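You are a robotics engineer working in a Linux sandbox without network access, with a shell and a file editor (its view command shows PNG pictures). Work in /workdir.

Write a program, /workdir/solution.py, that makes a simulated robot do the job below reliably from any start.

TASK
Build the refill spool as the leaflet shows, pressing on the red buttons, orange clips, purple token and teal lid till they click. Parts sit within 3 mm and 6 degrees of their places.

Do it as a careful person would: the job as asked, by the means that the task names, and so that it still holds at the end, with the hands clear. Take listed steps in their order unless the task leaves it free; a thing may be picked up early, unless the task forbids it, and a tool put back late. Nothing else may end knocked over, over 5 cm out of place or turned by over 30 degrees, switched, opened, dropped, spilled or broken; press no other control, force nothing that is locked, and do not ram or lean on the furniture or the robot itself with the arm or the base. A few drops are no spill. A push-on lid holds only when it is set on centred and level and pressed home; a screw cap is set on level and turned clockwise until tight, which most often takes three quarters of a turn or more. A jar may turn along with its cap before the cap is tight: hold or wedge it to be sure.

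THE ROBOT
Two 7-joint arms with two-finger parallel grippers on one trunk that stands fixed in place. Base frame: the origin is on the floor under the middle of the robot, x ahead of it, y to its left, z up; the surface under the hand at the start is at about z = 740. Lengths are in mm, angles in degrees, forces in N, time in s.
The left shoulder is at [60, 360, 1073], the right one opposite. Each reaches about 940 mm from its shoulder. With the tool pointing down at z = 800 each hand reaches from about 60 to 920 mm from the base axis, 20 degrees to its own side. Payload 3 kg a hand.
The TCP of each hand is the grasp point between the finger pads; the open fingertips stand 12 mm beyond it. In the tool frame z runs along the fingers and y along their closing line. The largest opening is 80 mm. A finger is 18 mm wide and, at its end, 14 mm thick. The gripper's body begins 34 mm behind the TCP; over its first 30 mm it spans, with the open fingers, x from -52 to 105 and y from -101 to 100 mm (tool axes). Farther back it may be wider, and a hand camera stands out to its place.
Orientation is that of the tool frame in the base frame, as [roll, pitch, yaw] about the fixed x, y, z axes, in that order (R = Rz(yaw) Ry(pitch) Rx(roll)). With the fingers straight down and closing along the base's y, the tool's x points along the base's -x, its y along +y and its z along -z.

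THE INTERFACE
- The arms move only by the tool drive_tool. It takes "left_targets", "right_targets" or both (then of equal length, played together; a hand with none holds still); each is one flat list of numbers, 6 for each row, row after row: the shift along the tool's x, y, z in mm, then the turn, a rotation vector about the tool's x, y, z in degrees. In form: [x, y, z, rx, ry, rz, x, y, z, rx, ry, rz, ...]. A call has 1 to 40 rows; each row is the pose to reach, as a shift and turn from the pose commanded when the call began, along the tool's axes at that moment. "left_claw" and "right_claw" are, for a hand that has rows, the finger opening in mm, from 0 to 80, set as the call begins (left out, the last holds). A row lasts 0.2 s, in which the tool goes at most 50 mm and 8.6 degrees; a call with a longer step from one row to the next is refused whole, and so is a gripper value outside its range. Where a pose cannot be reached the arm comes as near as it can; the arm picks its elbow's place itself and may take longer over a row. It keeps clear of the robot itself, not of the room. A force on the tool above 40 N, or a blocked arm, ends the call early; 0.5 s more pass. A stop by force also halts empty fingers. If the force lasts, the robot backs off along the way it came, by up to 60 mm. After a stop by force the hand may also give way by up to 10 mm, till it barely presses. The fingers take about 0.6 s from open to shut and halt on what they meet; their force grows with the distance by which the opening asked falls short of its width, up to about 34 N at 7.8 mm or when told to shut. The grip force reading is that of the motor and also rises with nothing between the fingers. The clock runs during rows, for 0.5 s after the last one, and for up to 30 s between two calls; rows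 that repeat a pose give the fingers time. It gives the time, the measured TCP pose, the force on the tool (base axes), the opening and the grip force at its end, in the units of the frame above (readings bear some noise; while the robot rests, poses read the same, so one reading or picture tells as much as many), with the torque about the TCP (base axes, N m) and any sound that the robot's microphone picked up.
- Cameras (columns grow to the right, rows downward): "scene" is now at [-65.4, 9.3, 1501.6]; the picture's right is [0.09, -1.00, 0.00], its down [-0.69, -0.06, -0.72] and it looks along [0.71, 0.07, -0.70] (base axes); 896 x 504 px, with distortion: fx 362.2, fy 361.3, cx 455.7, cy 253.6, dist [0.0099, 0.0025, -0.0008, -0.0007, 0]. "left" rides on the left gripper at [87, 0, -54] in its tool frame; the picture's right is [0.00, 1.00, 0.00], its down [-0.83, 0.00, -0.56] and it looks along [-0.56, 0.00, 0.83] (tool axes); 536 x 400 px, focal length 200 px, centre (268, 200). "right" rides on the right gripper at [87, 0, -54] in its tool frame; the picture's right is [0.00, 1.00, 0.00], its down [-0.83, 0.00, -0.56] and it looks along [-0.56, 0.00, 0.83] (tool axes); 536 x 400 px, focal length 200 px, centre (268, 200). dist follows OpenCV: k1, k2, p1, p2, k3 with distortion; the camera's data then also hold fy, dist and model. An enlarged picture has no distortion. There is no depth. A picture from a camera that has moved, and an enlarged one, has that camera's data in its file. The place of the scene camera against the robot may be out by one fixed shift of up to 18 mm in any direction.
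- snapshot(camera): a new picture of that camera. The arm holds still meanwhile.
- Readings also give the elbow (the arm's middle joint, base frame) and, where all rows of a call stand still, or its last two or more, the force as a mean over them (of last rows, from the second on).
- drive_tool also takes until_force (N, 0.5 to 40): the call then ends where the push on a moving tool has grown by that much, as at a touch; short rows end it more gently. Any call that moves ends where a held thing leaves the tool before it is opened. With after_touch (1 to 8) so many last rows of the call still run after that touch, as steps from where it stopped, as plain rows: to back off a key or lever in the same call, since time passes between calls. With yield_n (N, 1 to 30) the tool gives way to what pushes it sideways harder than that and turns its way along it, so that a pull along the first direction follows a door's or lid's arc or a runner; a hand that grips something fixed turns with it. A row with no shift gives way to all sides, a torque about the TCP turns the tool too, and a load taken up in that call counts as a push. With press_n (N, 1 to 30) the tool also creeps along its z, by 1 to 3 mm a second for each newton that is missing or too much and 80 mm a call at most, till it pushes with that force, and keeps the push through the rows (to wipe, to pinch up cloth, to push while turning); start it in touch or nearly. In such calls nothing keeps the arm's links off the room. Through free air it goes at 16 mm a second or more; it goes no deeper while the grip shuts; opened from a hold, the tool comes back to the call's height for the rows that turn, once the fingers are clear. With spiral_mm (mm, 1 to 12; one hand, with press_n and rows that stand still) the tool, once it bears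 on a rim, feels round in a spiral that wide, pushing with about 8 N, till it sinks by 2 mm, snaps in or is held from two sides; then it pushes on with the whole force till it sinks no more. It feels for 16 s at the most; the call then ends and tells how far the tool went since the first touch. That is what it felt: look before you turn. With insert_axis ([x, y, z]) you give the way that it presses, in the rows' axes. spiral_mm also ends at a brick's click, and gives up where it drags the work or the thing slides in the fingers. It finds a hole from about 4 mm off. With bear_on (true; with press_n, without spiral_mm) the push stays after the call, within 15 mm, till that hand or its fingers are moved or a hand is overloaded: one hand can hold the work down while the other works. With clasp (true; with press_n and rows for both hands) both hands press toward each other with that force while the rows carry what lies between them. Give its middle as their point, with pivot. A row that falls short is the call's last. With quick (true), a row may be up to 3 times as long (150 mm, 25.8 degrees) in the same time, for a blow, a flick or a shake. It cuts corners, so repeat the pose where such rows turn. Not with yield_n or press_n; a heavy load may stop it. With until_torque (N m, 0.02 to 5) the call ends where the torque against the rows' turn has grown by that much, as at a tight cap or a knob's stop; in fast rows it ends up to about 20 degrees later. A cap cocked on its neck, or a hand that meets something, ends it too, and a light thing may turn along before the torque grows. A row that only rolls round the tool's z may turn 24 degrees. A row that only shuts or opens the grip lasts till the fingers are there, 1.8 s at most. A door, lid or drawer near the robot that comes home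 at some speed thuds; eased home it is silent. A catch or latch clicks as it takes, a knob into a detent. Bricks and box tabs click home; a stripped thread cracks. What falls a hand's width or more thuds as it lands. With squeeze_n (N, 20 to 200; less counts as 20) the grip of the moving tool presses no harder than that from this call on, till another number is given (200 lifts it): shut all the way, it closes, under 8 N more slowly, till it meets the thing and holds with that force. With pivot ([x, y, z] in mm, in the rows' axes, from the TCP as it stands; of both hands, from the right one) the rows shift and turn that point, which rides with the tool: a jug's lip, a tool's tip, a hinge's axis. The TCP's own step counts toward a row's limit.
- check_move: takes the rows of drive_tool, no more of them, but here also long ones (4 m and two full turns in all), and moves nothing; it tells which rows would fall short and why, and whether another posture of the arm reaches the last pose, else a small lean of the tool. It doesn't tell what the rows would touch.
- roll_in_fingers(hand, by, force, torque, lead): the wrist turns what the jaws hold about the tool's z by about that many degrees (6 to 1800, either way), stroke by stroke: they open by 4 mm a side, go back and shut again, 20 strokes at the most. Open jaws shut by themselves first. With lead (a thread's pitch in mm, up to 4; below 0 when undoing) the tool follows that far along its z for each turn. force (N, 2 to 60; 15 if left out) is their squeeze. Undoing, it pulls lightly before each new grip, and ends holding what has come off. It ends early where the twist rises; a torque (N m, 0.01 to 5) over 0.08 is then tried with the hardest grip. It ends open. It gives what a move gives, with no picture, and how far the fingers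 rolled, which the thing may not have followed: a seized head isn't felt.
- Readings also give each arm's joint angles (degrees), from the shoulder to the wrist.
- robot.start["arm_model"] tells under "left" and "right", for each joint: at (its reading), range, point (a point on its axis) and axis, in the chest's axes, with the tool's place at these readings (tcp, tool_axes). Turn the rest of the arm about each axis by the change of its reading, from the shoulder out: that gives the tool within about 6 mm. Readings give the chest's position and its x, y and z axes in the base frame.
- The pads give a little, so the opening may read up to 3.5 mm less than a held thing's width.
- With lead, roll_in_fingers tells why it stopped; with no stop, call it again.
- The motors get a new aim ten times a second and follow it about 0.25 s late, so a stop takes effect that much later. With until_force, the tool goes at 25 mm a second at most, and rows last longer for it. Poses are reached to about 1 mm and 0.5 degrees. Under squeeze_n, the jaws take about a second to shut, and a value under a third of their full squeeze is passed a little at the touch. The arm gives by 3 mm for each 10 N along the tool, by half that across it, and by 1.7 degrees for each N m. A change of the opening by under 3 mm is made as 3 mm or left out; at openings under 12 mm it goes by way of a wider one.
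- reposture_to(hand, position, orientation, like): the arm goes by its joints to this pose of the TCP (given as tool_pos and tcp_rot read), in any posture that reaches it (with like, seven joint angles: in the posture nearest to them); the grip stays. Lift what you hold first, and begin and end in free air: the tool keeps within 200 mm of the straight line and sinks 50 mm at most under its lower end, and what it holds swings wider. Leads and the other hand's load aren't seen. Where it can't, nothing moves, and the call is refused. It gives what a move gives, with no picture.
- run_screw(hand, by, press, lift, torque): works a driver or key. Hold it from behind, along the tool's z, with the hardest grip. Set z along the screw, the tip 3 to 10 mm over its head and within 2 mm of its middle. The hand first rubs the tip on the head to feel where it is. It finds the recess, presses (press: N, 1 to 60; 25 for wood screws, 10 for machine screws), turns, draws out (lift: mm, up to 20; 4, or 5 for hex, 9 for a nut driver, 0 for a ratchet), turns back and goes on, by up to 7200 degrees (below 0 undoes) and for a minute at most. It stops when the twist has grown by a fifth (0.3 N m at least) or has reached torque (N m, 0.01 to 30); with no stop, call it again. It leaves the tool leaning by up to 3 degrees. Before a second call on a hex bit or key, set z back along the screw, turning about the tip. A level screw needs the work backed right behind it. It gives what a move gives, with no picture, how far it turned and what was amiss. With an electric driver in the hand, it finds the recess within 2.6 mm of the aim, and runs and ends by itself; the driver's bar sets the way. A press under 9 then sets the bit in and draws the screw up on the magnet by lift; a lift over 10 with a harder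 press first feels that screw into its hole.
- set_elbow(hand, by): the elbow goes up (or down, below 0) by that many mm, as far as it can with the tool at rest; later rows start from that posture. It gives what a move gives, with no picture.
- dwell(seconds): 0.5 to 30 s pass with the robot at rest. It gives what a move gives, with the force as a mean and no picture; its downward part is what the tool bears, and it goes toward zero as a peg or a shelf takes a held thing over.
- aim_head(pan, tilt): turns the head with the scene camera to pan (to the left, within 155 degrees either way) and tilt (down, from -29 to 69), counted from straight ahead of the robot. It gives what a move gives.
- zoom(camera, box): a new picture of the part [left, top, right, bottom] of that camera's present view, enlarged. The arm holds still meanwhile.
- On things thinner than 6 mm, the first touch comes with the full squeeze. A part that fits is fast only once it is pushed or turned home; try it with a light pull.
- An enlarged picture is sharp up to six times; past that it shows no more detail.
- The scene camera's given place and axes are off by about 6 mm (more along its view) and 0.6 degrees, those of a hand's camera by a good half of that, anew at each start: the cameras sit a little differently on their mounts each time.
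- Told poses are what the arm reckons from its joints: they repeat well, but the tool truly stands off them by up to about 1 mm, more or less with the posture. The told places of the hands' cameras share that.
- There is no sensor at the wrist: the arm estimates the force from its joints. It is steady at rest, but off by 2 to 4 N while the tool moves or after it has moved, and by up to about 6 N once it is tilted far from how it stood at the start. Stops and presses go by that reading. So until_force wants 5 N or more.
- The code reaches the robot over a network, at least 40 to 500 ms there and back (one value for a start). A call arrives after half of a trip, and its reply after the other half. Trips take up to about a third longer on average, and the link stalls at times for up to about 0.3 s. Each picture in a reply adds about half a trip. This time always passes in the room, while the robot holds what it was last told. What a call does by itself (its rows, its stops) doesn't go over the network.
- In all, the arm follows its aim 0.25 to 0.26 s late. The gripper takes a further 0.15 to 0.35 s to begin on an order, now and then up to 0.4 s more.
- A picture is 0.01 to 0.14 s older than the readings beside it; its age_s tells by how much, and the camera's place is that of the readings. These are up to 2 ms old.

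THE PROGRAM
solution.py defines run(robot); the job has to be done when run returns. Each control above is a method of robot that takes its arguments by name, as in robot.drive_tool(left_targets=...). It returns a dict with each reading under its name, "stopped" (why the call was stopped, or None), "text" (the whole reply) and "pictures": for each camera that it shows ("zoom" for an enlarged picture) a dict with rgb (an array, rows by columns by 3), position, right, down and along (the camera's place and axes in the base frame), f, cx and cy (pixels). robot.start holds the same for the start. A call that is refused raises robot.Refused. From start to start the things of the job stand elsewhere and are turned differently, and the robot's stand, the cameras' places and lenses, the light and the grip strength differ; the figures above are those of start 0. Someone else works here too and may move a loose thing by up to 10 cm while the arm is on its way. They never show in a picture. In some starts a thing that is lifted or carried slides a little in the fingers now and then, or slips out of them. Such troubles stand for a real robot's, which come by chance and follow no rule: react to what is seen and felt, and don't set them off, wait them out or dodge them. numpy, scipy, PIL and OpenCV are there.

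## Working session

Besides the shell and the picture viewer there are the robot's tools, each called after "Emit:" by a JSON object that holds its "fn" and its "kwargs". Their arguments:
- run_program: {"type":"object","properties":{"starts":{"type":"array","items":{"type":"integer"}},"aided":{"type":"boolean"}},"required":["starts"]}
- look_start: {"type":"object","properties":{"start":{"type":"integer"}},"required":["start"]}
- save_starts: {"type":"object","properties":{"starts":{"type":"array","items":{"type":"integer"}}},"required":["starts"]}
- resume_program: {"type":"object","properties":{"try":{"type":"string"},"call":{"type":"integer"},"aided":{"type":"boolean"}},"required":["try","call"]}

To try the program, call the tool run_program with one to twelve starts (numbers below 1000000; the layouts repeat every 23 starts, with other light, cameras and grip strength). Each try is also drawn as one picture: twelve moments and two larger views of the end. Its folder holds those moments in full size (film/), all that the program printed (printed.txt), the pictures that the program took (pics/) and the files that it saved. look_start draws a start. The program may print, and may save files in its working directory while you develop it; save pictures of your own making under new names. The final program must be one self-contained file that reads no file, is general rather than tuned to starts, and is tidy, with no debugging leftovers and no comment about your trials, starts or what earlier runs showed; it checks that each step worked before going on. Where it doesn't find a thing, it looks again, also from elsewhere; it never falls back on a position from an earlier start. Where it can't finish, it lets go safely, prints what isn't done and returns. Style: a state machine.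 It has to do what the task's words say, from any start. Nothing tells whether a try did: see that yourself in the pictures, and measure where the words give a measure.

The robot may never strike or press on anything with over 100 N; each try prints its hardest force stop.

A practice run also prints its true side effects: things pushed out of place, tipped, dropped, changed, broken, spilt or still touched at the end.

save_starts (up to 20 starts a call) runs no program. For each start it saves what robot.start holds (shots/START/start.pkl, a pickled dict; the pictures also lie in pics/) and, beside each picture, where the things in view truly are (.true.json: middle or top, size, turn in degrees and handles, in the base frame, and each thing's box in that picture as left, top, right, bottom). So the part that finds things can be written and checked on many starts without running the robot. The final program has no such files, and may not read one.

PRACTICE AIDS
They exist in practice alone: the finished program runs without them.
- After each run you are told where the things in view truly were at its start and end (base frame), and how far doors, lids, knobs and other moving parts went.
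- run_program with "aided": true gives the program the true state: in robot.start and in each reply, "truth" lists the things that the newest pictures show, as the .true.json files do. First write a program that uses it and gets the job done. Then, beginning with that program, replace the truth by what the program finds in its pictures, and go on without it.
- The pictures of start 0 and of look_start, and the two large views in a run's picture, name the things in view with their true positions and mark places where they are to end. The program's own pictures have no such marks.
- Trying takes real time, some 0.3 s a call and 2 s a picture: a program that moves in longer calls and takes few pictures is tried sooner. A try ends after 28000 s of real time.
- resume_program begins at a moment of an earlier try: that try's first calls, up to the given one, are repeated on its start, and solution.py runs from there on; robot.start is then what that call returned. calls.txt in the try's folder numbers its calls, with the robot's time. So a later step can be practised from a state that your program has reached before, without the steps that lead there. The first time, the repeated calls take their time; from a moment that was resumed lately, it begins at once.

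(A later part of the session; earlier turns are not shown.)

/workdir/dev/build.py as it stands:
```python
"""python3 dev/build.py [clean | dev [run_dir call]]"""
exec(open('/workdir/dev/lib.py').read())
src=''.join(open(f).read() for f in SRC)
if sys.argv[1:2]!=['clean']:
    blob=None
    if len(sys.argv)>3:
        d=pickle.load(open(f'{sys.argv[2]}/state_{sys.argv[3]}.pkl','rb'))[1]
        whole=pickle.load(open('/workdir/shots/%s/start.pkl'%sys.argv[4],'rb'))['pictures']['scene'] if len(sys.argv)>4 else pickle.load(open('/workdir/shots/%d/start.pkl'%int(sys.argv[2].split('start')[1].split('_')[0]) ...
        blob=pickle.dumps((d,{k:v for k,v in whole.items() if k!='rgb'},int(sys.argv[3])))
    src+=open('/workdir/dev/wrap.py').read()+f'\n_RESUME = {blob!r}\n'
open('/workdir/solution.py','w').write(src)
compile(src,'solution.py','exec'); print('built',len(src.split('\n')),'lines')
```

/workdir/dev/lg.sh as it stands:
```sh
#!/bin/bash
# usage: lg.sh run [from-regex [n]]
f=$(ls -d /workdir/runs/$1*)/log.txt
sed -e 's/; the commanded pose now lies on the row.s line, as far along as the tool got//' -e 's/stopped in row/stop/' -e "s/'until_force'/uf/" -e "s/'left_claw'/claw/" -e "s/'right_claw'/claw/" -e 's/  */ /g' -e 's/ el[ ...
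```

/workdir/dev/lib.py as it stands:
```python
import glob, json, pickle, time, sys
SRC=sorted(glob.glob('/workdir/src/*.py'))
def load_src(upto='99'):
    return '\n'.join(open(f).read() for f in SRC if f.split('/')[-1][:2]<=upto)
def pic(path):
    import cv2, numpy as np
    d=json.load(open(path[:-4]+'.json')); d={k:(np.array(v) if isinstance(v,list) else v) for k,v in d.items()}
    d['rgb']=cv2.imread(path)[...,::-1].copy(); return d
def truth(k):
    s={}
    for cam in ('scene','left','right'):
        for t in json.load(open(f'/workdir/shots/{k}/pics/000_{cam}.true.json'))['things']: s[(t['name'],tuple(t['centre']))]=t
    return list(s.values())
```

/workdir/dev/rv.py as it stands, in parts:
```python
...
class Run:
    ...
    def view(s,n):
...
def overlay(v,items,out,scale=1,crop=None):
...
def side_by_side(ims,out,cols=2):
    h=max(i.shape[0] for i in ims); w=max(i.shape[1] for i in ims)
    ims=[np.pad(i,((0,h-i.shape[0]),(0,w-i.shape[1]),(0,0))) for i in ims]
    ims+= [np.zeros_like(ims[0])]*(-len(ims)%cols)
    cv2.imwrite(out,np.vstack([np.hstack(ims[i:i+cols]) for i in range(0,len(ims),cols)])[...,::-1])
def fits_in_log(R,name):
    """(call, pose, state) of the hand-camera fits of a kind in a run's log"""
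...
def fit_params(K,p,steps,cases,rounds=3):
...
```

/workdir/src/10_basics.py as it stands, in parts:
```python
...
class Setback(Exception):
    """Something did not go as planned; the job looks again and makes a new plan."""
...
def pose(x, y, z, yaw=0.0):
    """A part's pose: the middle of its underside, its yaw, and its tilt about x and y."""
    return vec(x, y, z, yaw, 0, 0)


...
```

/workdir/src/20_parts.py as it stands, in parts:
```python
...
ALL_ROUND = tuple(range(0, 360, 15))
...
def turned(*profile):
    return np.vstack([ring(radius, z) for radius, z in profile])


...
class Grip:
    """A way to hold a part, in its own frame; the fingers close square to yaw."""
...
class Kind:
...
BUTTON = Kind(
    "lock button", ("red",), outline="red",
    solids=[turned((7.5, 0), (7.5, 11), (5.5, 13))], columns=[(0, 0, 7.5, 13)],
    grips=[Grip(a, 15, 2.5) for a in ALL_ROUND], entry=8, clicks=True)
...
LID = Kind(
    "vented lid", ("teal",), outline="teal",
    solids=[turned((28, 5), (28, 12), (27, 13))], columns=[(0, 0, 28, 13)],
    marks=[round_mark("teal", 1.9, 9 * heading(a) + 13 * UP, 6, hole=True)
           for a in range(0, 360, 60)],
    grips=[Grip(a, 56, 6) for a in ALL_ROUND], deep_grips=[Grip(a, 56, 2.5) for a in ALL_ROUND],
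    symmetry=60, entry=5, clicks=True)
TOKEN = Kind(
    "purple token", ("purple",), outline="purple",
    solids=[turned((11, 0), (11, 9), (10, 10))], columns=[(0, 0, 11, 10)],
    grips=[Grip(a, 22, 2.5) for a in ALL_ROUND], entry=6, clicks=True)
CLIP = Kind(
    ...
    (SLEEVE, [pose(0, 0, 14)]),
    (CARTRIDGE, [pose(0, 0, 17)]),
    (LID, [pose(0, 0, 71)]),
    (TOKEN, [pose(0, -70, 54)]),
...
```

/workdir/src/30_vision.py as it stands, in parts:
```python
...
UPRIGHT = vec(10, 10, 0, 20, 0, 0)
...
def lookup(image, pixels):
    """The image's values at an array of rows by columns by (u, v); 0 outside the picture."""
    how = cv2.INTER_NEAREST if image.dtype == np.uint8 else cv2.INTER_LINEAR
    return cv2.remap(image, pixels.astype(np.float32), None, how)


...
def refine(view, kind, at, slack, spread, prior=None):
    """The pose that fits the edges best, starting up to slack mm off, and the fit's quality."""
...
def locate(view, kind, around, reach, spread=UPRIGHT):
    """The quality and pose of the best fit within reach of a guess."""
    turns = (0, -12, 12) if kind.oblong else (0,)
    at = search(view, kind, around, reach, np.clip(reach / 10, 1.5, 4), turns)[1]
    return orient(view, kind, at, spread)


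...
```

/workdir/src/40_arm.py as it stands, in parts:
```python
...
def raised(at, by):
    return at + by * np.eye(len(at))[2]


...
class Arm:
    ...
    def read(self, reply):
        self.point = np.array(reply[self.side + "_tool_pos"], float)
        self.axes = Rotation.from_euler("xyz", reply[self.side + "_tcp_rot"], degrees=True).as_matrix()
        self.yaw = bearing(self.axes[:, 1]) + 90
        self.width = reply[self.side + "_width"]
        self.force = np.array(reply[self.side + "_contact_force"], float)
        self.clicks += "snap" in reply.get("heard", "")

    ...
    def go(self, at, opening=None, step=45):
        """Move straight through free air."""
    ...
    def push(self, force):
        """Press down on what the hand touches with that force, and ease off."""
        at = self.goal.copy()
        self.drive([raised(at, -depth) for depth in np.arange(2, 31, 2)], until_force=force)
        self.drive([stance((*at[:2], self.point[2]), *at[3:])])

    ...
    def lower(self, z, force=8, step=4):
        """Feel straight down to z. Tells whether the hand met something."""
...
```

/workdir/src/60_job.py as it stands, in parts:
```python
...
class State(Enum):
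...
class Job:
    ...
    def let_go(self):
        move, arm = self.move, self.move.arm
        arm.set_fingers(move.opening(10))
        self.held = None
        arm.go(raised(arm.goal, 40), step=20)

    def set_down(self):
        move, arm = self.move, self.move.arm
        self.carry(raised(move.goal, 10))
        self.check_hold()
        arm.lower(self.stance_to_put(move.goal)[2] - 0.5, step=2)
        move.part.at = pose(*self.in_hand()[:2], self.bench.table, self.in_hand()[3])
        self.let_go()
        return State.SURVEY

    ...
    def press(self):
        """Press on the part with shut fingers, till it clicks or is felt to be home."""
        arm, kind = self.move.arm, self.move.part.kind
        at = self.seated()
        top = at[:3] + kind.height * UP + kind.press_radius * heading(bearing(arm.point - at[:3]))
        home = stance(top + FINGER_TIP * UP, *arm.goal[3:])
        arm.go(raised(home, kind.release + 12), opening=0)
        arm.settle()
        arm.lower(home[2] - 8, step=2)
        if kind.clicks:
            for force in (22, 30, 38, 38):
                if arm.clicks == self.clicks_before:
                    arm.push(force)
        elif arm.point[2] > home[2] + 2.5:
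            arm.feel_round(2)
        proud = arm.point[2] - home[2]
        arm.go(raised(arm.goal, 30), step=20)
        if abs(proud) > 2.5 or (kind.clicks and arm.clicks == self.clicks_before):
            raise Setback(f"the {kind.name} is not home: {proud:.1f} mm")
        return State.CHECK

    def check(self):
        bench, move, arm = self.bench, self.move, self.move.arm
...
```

```bash
cd /workdir && W=300 dev/lg.sh 013 "== fit" 32 | tail -n +4; python3 -c "
import cv2,glob; f=sorted(glob.glob('/workdir/runs/013_start0/film/*'))[-1]; im=cv2.imread('/workdir/runs/013_start0/film.png'); print(im.shape); cv2.imwrite('/workdir/pics/a.png',im[600:])"
```

```text
 refine: silica gel cartridge q0.72 [ -0.7 0.12 -56.84 -119.9 0. -0.74] d [ 0.08 -0.07 -0.29 0. 0. -0.55] 
 locate: spool q0.93 [720.49 48.05 739.7 -62.49] d [ 0.34 -0.69 0. -0.04] 
 #346 t533 l n2 [720.9 48.2 875.1] yaw117.7 F [-0.2 -0.7 0. ] w 12.8 
 #347 t536 l n20 {uf: 10} [721.7 48.3 855.5] yaw117.7 F [ 0. -1.4 -1.8] w 12.8 stop 14 (left hand): FORCE
 #348 t539 l n11 {uf: 10} [721.4 48.2 846.3] yaw117.7 F [-0.3 -1.2 -1.8] w 12.8 stop 10 (left hand): FORCE
 #349 t540 l n6 {uf: 10} [721.1 47.5 845.9] yaw117.7 F [-0.3 0.1 -1.2] w 12.8 stop 5 (left hand): FORCE
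 #350 t542 l n1 {claw: 24.0} [721.1 48.5 846. ] yaw117.7 F [-0.9 -0.7 -0.6] w 23.8 
 #351 t543 l n3 [720.9 48.6 886. ] yaw117.6 F [-1. -1.1 -1.8] w 23.8 
== press #351 t543 silica gel cartridge
 #352 t544 l n2 {claw: 0.0} [720.7 47.9 859.9] yaw117.6 F [ 0.6 -1. -0.7] w 0.0 
 #353 t545 l n24 {uf: 8} [721.1 47.5 856. ] yaw117.6 F [-0.8 -0.6 -0.6] w 0.0 stop 6 (left hand): FORCE
 #354 t547 l n22 {uf: 8} [721.2 47.4 855.2] yaw117.3 F [ 0.4 -1.4 -1. ] w 0.0 stop 4 (left hand): FORCE
 #355 t551 l n1 {'press_n': 10, 'spiral_mm': 2} [720.5 46.9 849.3] yaw117.3 F [ 0.3 -0.3 -0.2] w 0.0 the left tool went since the first touch: [-0.2, -0.6, -5.7] stop 1 (left hand): it sank and bears again, or is held from two sides; the commanded pose is now the measured one
 #356 t552 l n3 [721.1 46.3 879.8] yaw117.3 F [-0.1 -0.9 -0.7] w 0.0 
 SETBACK the silica gel cartridge is not home: 27.6 mm
== recover #356 t552 silica gel cartridge
== give_up #356 t552 silica gel cartridge
END t 552.4 cpu 1.3636406
(1000, 1280, 3)
```

View /workdir/pics/a.png

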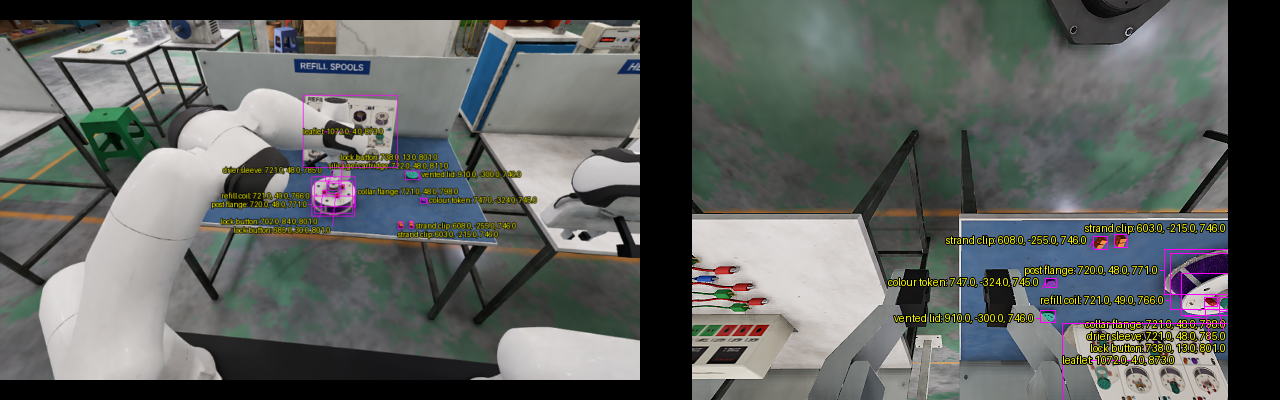

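```bash
cd /workdir && python3 - <<'EOF'
p='src/60_job.py'; s=open(p).read()
i=s.index("        arm.go(raised(home, kind.release + 12), opening=0)"); j=s.index("        return State.CHECK\n\n    def check")
s=s[:i]+'''        arm.go(raised(home, self.proud + 10), opening=0)
        arm.lower(home[2] - 8, step=2)

        def is_home():
            return arm.point[2] < home[2] + 2 and (arm.clicks > self.clicks_before or not kind.clicks)

        for force in (15, 22, 22, 30, 30, 38, 38):
            if not is_home():
                arm.push(force)
        done, proud = is_home(), arm.point[2] - home[2]
        arm.go(raised(arm.goal, 30), step=20)
        if not done or proud < -3:
            raise Setback(f"the {kind.name} is not home: {proud:.1f} mm")
'''+s[j:]
s=s.replace("""                self.let_go()
                return State.PRESS if""","""                self.proud = arm.point[2] - home[2]
                self.let_go()
                return State.PRESS if""")
open(p,'w').write(s)
EOF
python3 dev/build.py dev runs/011_start0 332
```

```text
built 1396 lines
```

Emit:
{"fn": "resume_program", "kwargs": {"try": "011_start0", "call": 332}}

```text
start 0: the program ran to its end; ended at 550 s after 24 calls; force stops 0; side effects: none; picture: runs/014_start0/film.png
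truly, at the start (base frame, mm): post flange middle [796.0, 93.0, 771.0], turned -66.0 degrees; hub stave middle [725.0, 250.0, 763.0], turned -71.0 degrees; hub stave middle [658.0, 315.0, 763.0], turned -89.0 degrees; hub stave middle [637.0, 256.0, 763.0], turned -97.0 degrees; hub stave middle [689.0, 406.0, 763.0], turned -74.0 degrees; refill coil middle [877.0, 329.0, 762.0], turned -92.0 degrees; collar flange middle [768.0, -144.0, 748.0], turned -79.0 degrees; drier sleeve middle [697.0, 506.0, 771.0], turned -104.0 degrees; silica gel cartridge middle [753.0, 347.0, 766.0], turned -80.0 degrees; lock button middle [629.0, 82.0, 746.0], turned -85.0 degrees; lock button middle [582.0, 109.0, 746.0], turned -96.0 degrees; lock button middle [621.0, -56.0, 746.0], turned -130.0 degrees; lock button middle [639.0, 2.0, 746.0], turned -60.0 degrees; vented lid middle [910.0, -300.0, 746.0], turned -74.0 degrees; strand clip middle [603.0, -215.0, 746.0], turned -81.0 degrees; strand clip middle [608.0, -255.0, 746.0], turned -99.0 degrees
truly, at the end (base frame, mm): post flange middle [720.0, 48.0, 771.0], turned -63.0 degrees; refill coil middle [721.0, 49.0, 766.0], turned -62.0 degrees; collar flange middle [721.0, 48.0, 798.0], turned -63.0 degrees; drier sleeve middle [721.0, 49.0, 785.0], turned -108.0 degrees; silica gel cartridge middle [722.0, 49.0, 784.0], turned -83.0 degrees; lock button middle [756.0, 67.0, 801.0], turned -29.0 degrees; lock button middle [702.0, 84.0, 801.0], turned -115.0 degrees; lock button middle [685.0, 30.0, 801.0], turned -145.0 degrees; lock button middle [738.0, 13.0, 801.0], turned 13.0 degrees; vented lid middle [910.0, -300.0, 746.0], turned -74.0 degrees; strand clip middle [603.0, -215.0, 746.0], turned -81.0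 degrees; strand clip middle [608.0, -255.0, 746.0], turned -99.0 degrees; colour token middle [747.0, -324.0, 745.0], turned -120.0 degrees; leaflet middle [1072.0, 4.0, 873.0], turned -93.0 degrees
)
                ~~^^^^^
  File "solution.py", line 1293, in check
    refine(view, move.part.kind, self.seated(), 3, (3, 3, 0, 6, 0, 0))
    ~~~~~~^^^^^^^^^^^^^^^^^^^^^^^^^^^^^^^^^^^^^^^^^^^^^^^^^^^^^^^^^^^^
  File "solution.py", line 1345, in wrapped
    t = _tm.process_time(); r = fn(*a, **k); msg = show(a, r)
                                ~~^^^^^^^^^
  File "solution.py", line 527, in refine
    match = Match(view, kind, at, reach)
  File "solution.py", line 496, in __init__
    level = (lookup(view.rgb, path) * tints[:, None]).sum(2)
             ~~~~~~^^^^^^^^^^^^^^^^
  File "solution.py", line 397, in lookup
    return cv2.remap(image, pixels.astype(np.float32), None, how)
           ~~~~~~~~~^^^^^^^^^^^^^^^^^^^^^^^^^^^^^^^^^^^^^^^^^^^^^
cv2.error: OpenCV(4.12.0) /io/opencv/modules/imgproc/src/imgwarp.cpp:1703: error: (-215:Assertion failed) !_map1.empty() in function 'remap'
```

```bash
cd /workdir && dev/lg.sh 014 "== press" 8; python3 - <<'EOF'
p='src/30_vision.py'; s=open(p).read()
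s=s.replace("""    how = cv2.INTER_NEAREST if""","""    if not pixels.size:
        return np.zeros(pixels.shape[:2] + image.shape[2:], image.dtype)
    how = cv2.INTER_NEAREST if""")
open(p,'w').write(s)
EOF
python3 dev/build.py dev runs/011_start0 332
```

```text
== press #349 t540 silica gel cartridge
 #350 t541 l n2 {claw: 0.0} [720. 48.7 854.6] yaw117.4 F [-1.6 -1.2 0.2] w 0.0 
 #351 t545 l n21 {uf: 8} [720.8 47.6 823.1] yaw117.4 F [ 0.7 -0.4 -0.6] w 0.0 stop 20 (left hand): FORCE
 #352 t547 l n5 {uf: 8} [720.9 47.5 823.1] yaw117.4 F [ 0.9 -1.1 -0.9] w 0.0 stop 4 (left hand): FORCE
 #353 t548 l n3 [720.8 48. 852.9] yaw117.4 F [ 0.2 -0.4 -1.8] w 0.0 
== check #353 t548 silica gel cartridge
 #354 t549 l n2 [721. 48.4 869.9] yaw117.4 F [ 0.6 -1.1 -2.1] w 0.0 
 #355 t550 l n3 [689.8 105.6 909.3] yaw117.4 F [ 0.3 -1.1 -0.8] w 0.0 
built 1398 lines
```

Emit:
{"fn": "resume_program", "kwargs": {"try": "011_start0", "call": 332}}

```text
start 0: the program ran to its end; ended at 636 s after 82 calls; force stops 0; side effects: none; picture: runs/015_start0/film.png
truly, at the start (base frame, mm): post flange middle [796.0, 93.0, 771.0], turned -66.0 degrees; hub stave middle [725.0, 250.0, 763.0], turned -71.0 degrees; hub stave middle [658.0, 315.0, 763.0], turned -89.0 degrees; hub stave middle [637.0, 256.0, 763.0], turned -97.0 degrees; hub stave middle [689.0, 406.0, 763.0], turned -74.0 degrees; refill coil middle [877.0, 329.0, 762.0], turned -92.0 degrees; collar flange middle [768.0, -144.0, 748.0], turned -79.0 degrees; drier sleeve middle [697.0, 506.0, 771.0], turned -104.0 degrees; silica gel cartridge middle [753.0, 347.0, 766.0], turned -80.0 degrees; lock button middle [629.0, 82.0, 746.0], turned -85.0 degrees; lock button middle [582.0, 109.0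, 746.0], turned -96.0 degrees; lock button middle [621.0, -56.0, 746.0], turned -130.0 degrees; lock button middle [639.0, 2.0, 746.0], turned -60.0 degrees; vented lid middle [910.0, -300.0, 746.0], turned -74.0 degrees; strand clip middle [603.0, -215.0, 746.0], turned -81.0 degrees; strand clip middle [608.0, -255.0, 746.0], turned -99.0 degrees
truly, at the end (base frame, mm): post flange middle [720.0, 48.0, 771.0], turned -63.0 degrees; refill coil middle [721.0, 49.0, 766.0], turned -62.0 degrees; collar flange middle [721.0, 48.0, 798.0], turned -63.0 degrees; drier sleeve middle [722.0, 49.0, 785.0], turned -106.0 degrees; silica gel cartridge middle [723.0, 48.0, 784.0], turned -83.0 degrees; lock button middle [756.0, 67.0, 801.0], turned -29.0 degrees; lock button middle [702.0, 84.0, 801.0], turned -115.0 degrees; lock button middle [685.0, 30.0, 801.0], turned -145.0 degrees; lock button middle [738.0, 13.0, 801.0], turned 13.0 degrees; vented lid middle [722.0, 49.0, 819.0], turned -63.0 degrees; strand clip middle [603.0, -215.0, 746.0], turned -81.0 degrees; strand clip middle [608.0, -255.0, 746.0], turned -99.0 degrees; colour token middle [747.0, -324.0, 745.0], turned -120.0 degrees
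Setback: the purple token is not where it was seen
Not done: purple token, strand clip, strand clip
```

```bash
cd /workdir && W=230 dev/lg.sh 015 "== press" 100 | grep -v "^ #[0-9]* t[0-9]* . n[0-9]* \[\|== surv\|== plan"; cat > /tmp/a.py <<'EOF'
exec(open('/workdir/dev/rv.py').read())
R=Run('015'); ims=[]
for n,a,d,s in fits_in_log(R,'vented')[:2]+fits_in_log(R,'purple'):
    if a[0]>400: ims.append(overlay(R.view(n),[(LID if not ims else TOKEN,a)],None))
n=max(n for n,a,d,s in fits_in_log(R,'spool')); ims.append(overlay(R.view(n),[],None))
side_by_side(ims,'pics/a.png',3)
EOF
python3 /tmp/a.py
```

```text
== press #350 t540 silica gel cartridge
 #351 t541 l n2 {claw: 0.0} [720.2 48.1 873.1] yaw117.6 F [-0.2 -1. 0.2] w 0.0 
 #352 t543 l n30 {uf: 8} [721.3 48.3 863.3] yaw117.6 F [-0.7 -0.9 0.6] w 0.0 stop 9 (left hand): FORCE
 #353 t545 l n25 {uf: 8} [721.4 47.9 860.4] yaw117.6 F [-0.3 -0.2 -0.3] w 0.0 stop 6 (left hand): FORCE
 #354 t547 l n24 {uf: 8} [721.1 48.2 859. ] yaw117.6 F [ 0.9 -0.8 -1.3] w 0.0 stop 5 (left hand): FORCE
 #355 t548 l n23 {uf: 8} [721.4 48.1 858.7] yaw117.6 F [ 0. -0.7 -0.6] w 0.0 stop 4 (left hand): FORCE
 #356 t552 l n15 {uf: 15} [721.1 47.9 833.9] yaw117.6 F [-4.4 1.9 9.5] w 0.0 
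 #358 t556 l n15 {uf: 22} [721.5 48. 822.9] yaw117.6 F [-1.3 -1.1 2.2] w 0.0 stop 14 (left hand): FORCE
== check #360 t558 silica gel cartridge
 locate: spool q0.78 [721.24 48.11 739.7 -62.79] d [ 0.6 -0.39 0. -0.3 ] 
 refine: silica gel cartridge q0.00 [721.24 48.11 756.7 -2.79 0. 0. ] d [0. 0. 0. 0. 0. 0.] 
 locate: spool q0.66 [721.92 48.21 739.7 -62.92] d [ 0.67 0.1 0. -0.13] 
 plan: State.PICK vented lid [ 908.93 -299.74 739.7 -14.99] right grip(0,0,0) lean 30 -> [ 815. -300. 739.7 -14.99] seat=False cost 25.2 
== pick #366 t563 vented lid
 #368 t571 r n3 {claw: 72.0} [ 908.9 -299.8 868.2] yaw-15.0 F [-2.2 -0.1 -0.8] w 72.5 
 locate: vented lid q0.87 [ 909.43 -299.53 739.7 -14.54] d [0.5 0.21 0. 0.45] 
 #372 t575 r n7 {uf: 8} [ 909.3 -299.7 756.3] yaw-14.6 F [-1.3 1.8 -0.3] w 72.5 
 #373 t577 r n1 {claw: 0.0} [ 909.3 -299.7 756.3] yaw-14.5 F [-1.4 1.7 -0.5] w 54.2 
 refine: vented lid q0.88 [ 0.41 0.08 -16.85 0.08 0. -0.71] d [ 0.32 0.08 -0.25 0.17 0. -0.71] 
== set_down #374 t577 vented lid
 refine: vented lid q0.89 [ 0.38 0.09 -16.86 0.12 0. -0.77] d [-0.02 0.01 -0.02 0.04 0. -0.06] 
 #379 t582 r n6 {uf: 8} [ 815. -299.6 756.3] yaw-15.0 F [-1.8 1.9 1.2] w 54.2 
 #380 t584 r n1 {claw: 66.0} [ 814.9 -299.8 755.4] yaw-15.0 F [-1.6 1.8 -0.6] w 66.4 
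 locate: spool q0.68 [721.82 48.33 739.7 -62.92] d [ 0.58 0.22 0. -0.13] 
 plan: State.PICK vented lid [ 815.3 -299.36 739.7 -15.14] right grip(255,0,0) lean 0 -> [721.24 48.11 810.7 -2.79] seat=True cost 3.7 
== pick #385 t592 vented lid
 #386 t596 r n13 {claw: 72.0} [ 815. -299. 868.4] yaw-120.0 F [ 0.1 0.2 -1.2] w 72.2 
 locate: vented lid q0.98 [ 815.45 -299.44 739.7 -15.05] d [ 0.15 -0.08 0. 0.09] 
 #390 t600 r n6 {uf: 8} [ 815.4 -299.6 758. ] yaw-120.1 F [-0.3 0.5 0.6] w 72.2 
 #391 t602 r n1 {claw: 0.0} [ 815.4 -299.6 758. ] yaw-120.1 F [-0.3 0.4 0.5] w 54.2 
 refine: vented lid q0.93 [ 0.58 -0.12 -18.12 -254.95 0. -0.19] d [ 0.75 -0.12 0.18 0. 0. -0.19] 
== fit #392 t602 vented lid
 refine: vented lid q0.83 [ -0.05 -0.09 -18.3 -255. 0. -0.25] d [-0.63 0.03 -0.17 -0.05 0. -0.06] 
 locate: spool q0.92 [720.91 48.46 739.7 -63.05] d [-0.34 0.35 0. -0.26] 
 #398 t610 r n7 {uf: 10} [721.4 49.1 831. ] yaw-107.9 F [ 0. -0.6 7. ] w 54.2 
 #399 t612 r n1 {claw: 66.0} [721.4 49. 831. ] yaw-107.9 F [ 0.5 0.1 -0.5] w 66.4 
== press #400 t613 vented lid
 #401 t615 r n2 {claw: 0.0} [720.7 48.5 847.7] yaw-108.0 F [ 0.1 -1.2 -0.5] w 0.0 
 #402 t617 r n10 {uf: 8} [721.4 48.8 837.9] yaw-108.0 F [-1. 0. 0.1] w 0.0 stop 9 (right hand): FORCE
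 #403 t618 r n6 {uf: 8} [721.4 48.9 837.9] yaw-108.0 F [-1.1 -0.4 1.1] w 0.0 stop 4 (right hand): FORCE
 #404 t620 r n15 {uf: 15} [721.4 48.7 837. ] yaw-108.0 F [-1. -0.4 0.5] w 0.0 heard: snap stop 7 (right hand): FORCE
== check #406 t622 vented lid
 locate: spool q0.86 [721.06 48.66 739.7 -63.22] d [ 0.15 0.19 0. -0.16] 
 refine: vented lid q0.50 [721.76 50.04 810.7 -3.8 0. 0. ] d [ 0.7 1.39 0. -0.58 0. 0. ] 
 locate: spool q0.67 [721.8 48.52 739.7 -63.09] d [ 0.75 -0.14 0. 0.13] 
 plan: State.PICK purple token [ 747.44 -323.7 739.7 0. ] right grip(240,0,0) lean 0 -> [658.57 17.11 793.7 -3.22] seat=True cost 2.6 
== pick #411 t629 purple token
 #412 t634 r n12 {claw: 38.0} [ 747.3 -324.6 869.6] yaw-120.1 F [-1. 1.2 -0.8] w 38.0 
 locate: purple token q0.39 [ 747.86 -324.04 739.7 0. ] d [ 0.43 -0.35 0. 0. ] 
 SETBACK the purple token is not where it was seen
== recover #414 t635 purple token
== give_up #414 t635 purple token
END t 635.4 cpu 4.571797978
```

View /workdir/pics/a.png

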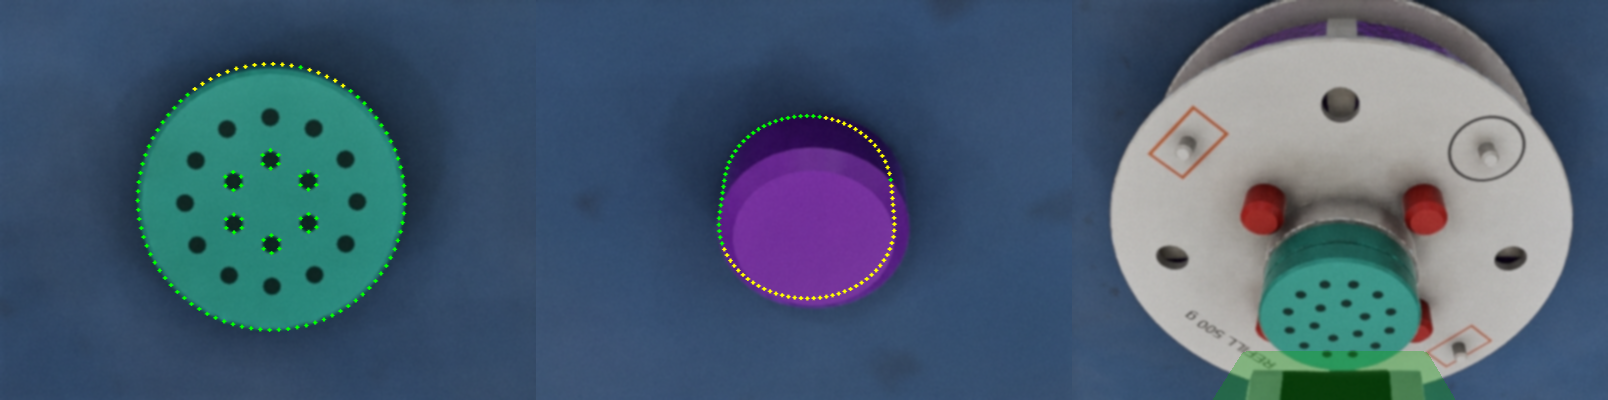

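```bash
cd /workdir && cat > /tmp/a.py <<'EOF'
exec(open('/workdir/dev/rv.py').read())
R=Run('015')
n,a,d,s=fits_in_log(R,'purple')[0]; v=R.view(n)
def K(r,h,ct,cz): return Kind("b",("purple",),outline="purple",solids=[turned((r,0),(r,h-cz),(r-ct,h))],columns=BUTTON.columns,grips=[],entry=0)
a=locate(v,K(12,10,2,2),a,5)[1]
p=fit_params(K,[12,10,2,2],[.1,.3,.3,.3],[(v,a,UPRIGHT)]); print(refine(v,K(*p),a,1,UPRIGHT))
EOF
python3 /tmp/a.py
```

```text
start 0.6988943001703657
0.9269635550418581 [12.2 10.   2.   2. ]
0.9360250829112832 [12.2  10.15  2.    2.  ]
0.9469957957920512 [12.17 10.22  2.    2.  ]
(np.float64(0.9888888888888889), array([ 747.6 , -322.78,  739.7 ,    0.  ,    0.  ,    0.  ]))
```

```bash
cd /workdir && python3 - <<'EOF'
p='src/20_parts.py'; s=open(p).read()
for a,b in [("solids=[turned((11, 0), (11, 9), (10, 10))], columns=[(0, 0, 11, 10)]","solids=[turned((12.1, 0), (12.1, 8.2), (10.1, 10.2))], columns=[(0, 0, 12, 10)]"),
("Grip(a, 22, 2.5)","Grip(a, 24, 2.5)"),("turned((28, 5), (28, 12), (27, 13))","turned((28, 4), (28, 12), (27, 13))"),("pose(0, 0, 71)","pose(0, 0, 72)"),("pose(0, 0, 17)","pose(0, 0, 17.5)"),
("[Grip(a, 56, 6) for a in ALL_ROUND]","[Grip(a, 56, 5) for a in ALL_ROUND]"),("symmetry=60, entry=5","symmetry=60, entry=4")]:
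    assert a in s,a; s=s.replace(a,b)
open(p,'w').write(s)
EOF
n=$(grep "^== survey" runs/015_start0/log.txt | tail -1 | sed 's/.*#\([0-9]*\).*/\1/'); echo $n; python3 dev/build.py dev runs/015_start0 $n
```

```text
408
built 1398 lines
```

Emit:
{"fn": "resume_program", "kwargs": {"try": "015_start0", "call": 408}}

```text
start 0: the program ran to its end; ended at 649 s after 16 calls; force stops 0; side effects: spool token is still touched; picture: runs/016_start0/film.png
truly, at the start (base frame, mm): post flange middle [796.0, 93.0, 771.0], turned -66.0 degrees; hub stave middle [725.0, 250.0, 763.0], turned -71.0 degrees; hub stave middle [658.0, 315.0, 763.0], turned -89.0 degrees; hub stave middle [637.0, 256.0, 763.0], turned -97.0 degrees; hub stave middle [689.0, 406.0, 763.0], turned -74.0 degrees; refill coil middle [877.0, 329.0, 762.0], turned -92.0 degrees; collar flange middle [768.0, -144.0, 748.0], turned -79.0 degrees; drier sleeve middle [697.0, 506.0, 771.0], turned -104.0 degrees; silica gel cartridge middle [753.0, 347.0, 766.0], turned -80.0 degrees; lock button middle [629.0, 82.0, 746.0], turned -85.0 degrees; lock button middle [582.0, 109.0, 746.0], turned -96.0 degrees; lock button middle [621.0, -56.0, 746.0], turned -130.0 degrees; lock button middle [639.0, 2.0, 746.0], turned -60.0 degrees; vented lid middle [910.0, -300.0, 746.0], turned -74.0 degrees; strand clip middle [603.0, -215.0, 746.0], turned -81.0 degrees; strand clip middle [608.0, -255.0, 746.0], turned -99.0 degrees
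truly, at the end (base frame, mm): post flange middle [720.0, 48.0, 771.0], turned -63.0 degrees; refill coil middle [721.0, 49.0, 766.0], turned -62.0 degrees; collar flange middle [721.0, 48.0, 798.0], turned -63.0 degrees; drier sleeve middle [721.0, 48.0, 787.0], turned -104.0 degrees; silica gel cartridge middle [721.0, 47.0, 787.0], turned -81.0 degrees; lock button middle [756.0, 67.0, 801.0], turned -29.0 degrees; lock button middle [702.0, 84.0, 801.0], turned -115.0 degrees; lock button middle [685.0, 30.0, 801.0], turned -145.0 degrees; lock button middle [738.0, 13.0, 801.0], turned 13.0 degrees; vented lid middle [723.0, 49.0, 821.0], turned -62.0 degrees; strand clip middle [603.0, -215.0, 746.0], turned -81.0 degrees; strand clip middle [608.0, -255.0, 746.0], turned -99.0 degrees; colour token middle [748.0, 62.0, 830.0], turned 6.0 degrees; leaflet middle [1072.0, 4.0, 873.0], turned -93.0 degrees
n.py", line 1368, in wrapped
    try: return fn(job)
                ~~^^^^^
  File "solution.py", line 1255, in fit
    arm.lower(home[2] + kind.release - 3, force=10, step=2)
    ~~~~~~~~~^^^^^^^^^^^^^^^^^^^^^^^^^^^^^^^^^^^^^^^^^^^^^^
  File "solution.py", line 786, in lower
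    if not self.drive([stance((*at[:2], level), *at[3:]) for level in levels], until_force=force):
           ~~~~~~~~~~^^^^^^^^^^^^^^^^^^^^^^^^^^^^^^^^^^^^^^^^^^^^^^^^^^^^^^^^^^^^^^^^^^^^^^^^^^^^
  File "solution.py", line 716, in drive
    reply = self.robot.drive_tool(**options)
  File "solution.py", line 1332, in call
    r = getattr(s.robot, name)(**k); s.n += 1
           ~~~~~~~~~~~~^^
Refused: row 1 steps farther than a row can; nothing moved
```

```bash
cd /workdir && W=230 dev/lg.sh 016 "== plan" 30 | head -24; python3 -c "
import cv2,glob; im=cv2.imread('/workdir/runs/016_start0/film.png'); cv2.imwrite('/workdir/pics/a.png',im[600:])"
```

```text
== plan #411 t629 
 plan: State.PICK purple token [ 748.29 -323.38 739.7 0. ] right grip(240,0,0) lean 0 -> [658.57 17.11 793.7 -3.22] seat=True cost 2.6 
== pick #411 t629 purple token
 #412 t633 r n12 {claw: 40.0} [ 748.7 -323.3 869.3] yaw-120.0 F [-0.2 0.1 -1.2] w 40.0 
 #413 t634 r n2 [ 748.5 -323.4 829. ] yaw-120.1 F [-1.4 0.4 -1.6] w 40.0 
 locate: purple token q1.00 [ 747.18 -322.94 739.7 0. ] d [-1.11 0.44 0. 0. ] 
 #415 t636 r n3 [ 747.6 -323.1 777.5] yaw-120.1 F [-0.9 0.9 -1.1] w 40.0 
 #416 t638 r n6 {uf: 8} [ 746.8 -323.9 754.7] yaw-120.1 F [-0.5 0.7 -1. ] w 40.0 
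 #417 t639 r n1 {claw: 0.0} [ 746.8 -323.8 754.8] yaw-120.1 F [-0.6 0.2 -0.7] w 22.9 
 refine: purple token q0.86 [ -0.61 -0.18 -14.33 -239.9 0. 1.44] d [ 0.32 -0.18 0.77 0. 0. 1.44] 
== fit #418 t639 purple token
 #419 t641 r n5 [ 746.7 -323.1 859.5] yaw-120.1 F [ 0.7 1.2 -1.1] w 22.9 
 #420 t644 r n13 [657.9 16.1 858.9] yaw-123.1 F [ 0. 0.5 -1. ] w 22.9 
 refine: purple token q0.86 [ -1.09 -0.13 -14.57 -239.9 0. 1.29] d [-0.48 0.05 -0.24 0. 0. -0.15] 
 locate: spool q0.74 [721.51 48.37 739.7 116.87] d [ 0.45 -0.29 0. 180.08] 
 #423 t649 r n26 [748.6 61.6 839.2] yaw6.0 F [-3.5 -0.4 12.3] w 23.2 
Traceback (most recent call last):
 File "solution.py", line 1392, in run
 job.run()
 ~~~~~~~^^
 File "solution.py", line 1029, in run
 state = getattr(self, state.name.lower())()
 File "solution.py", line 1368, in wrapped
 try: return fn(job)
```

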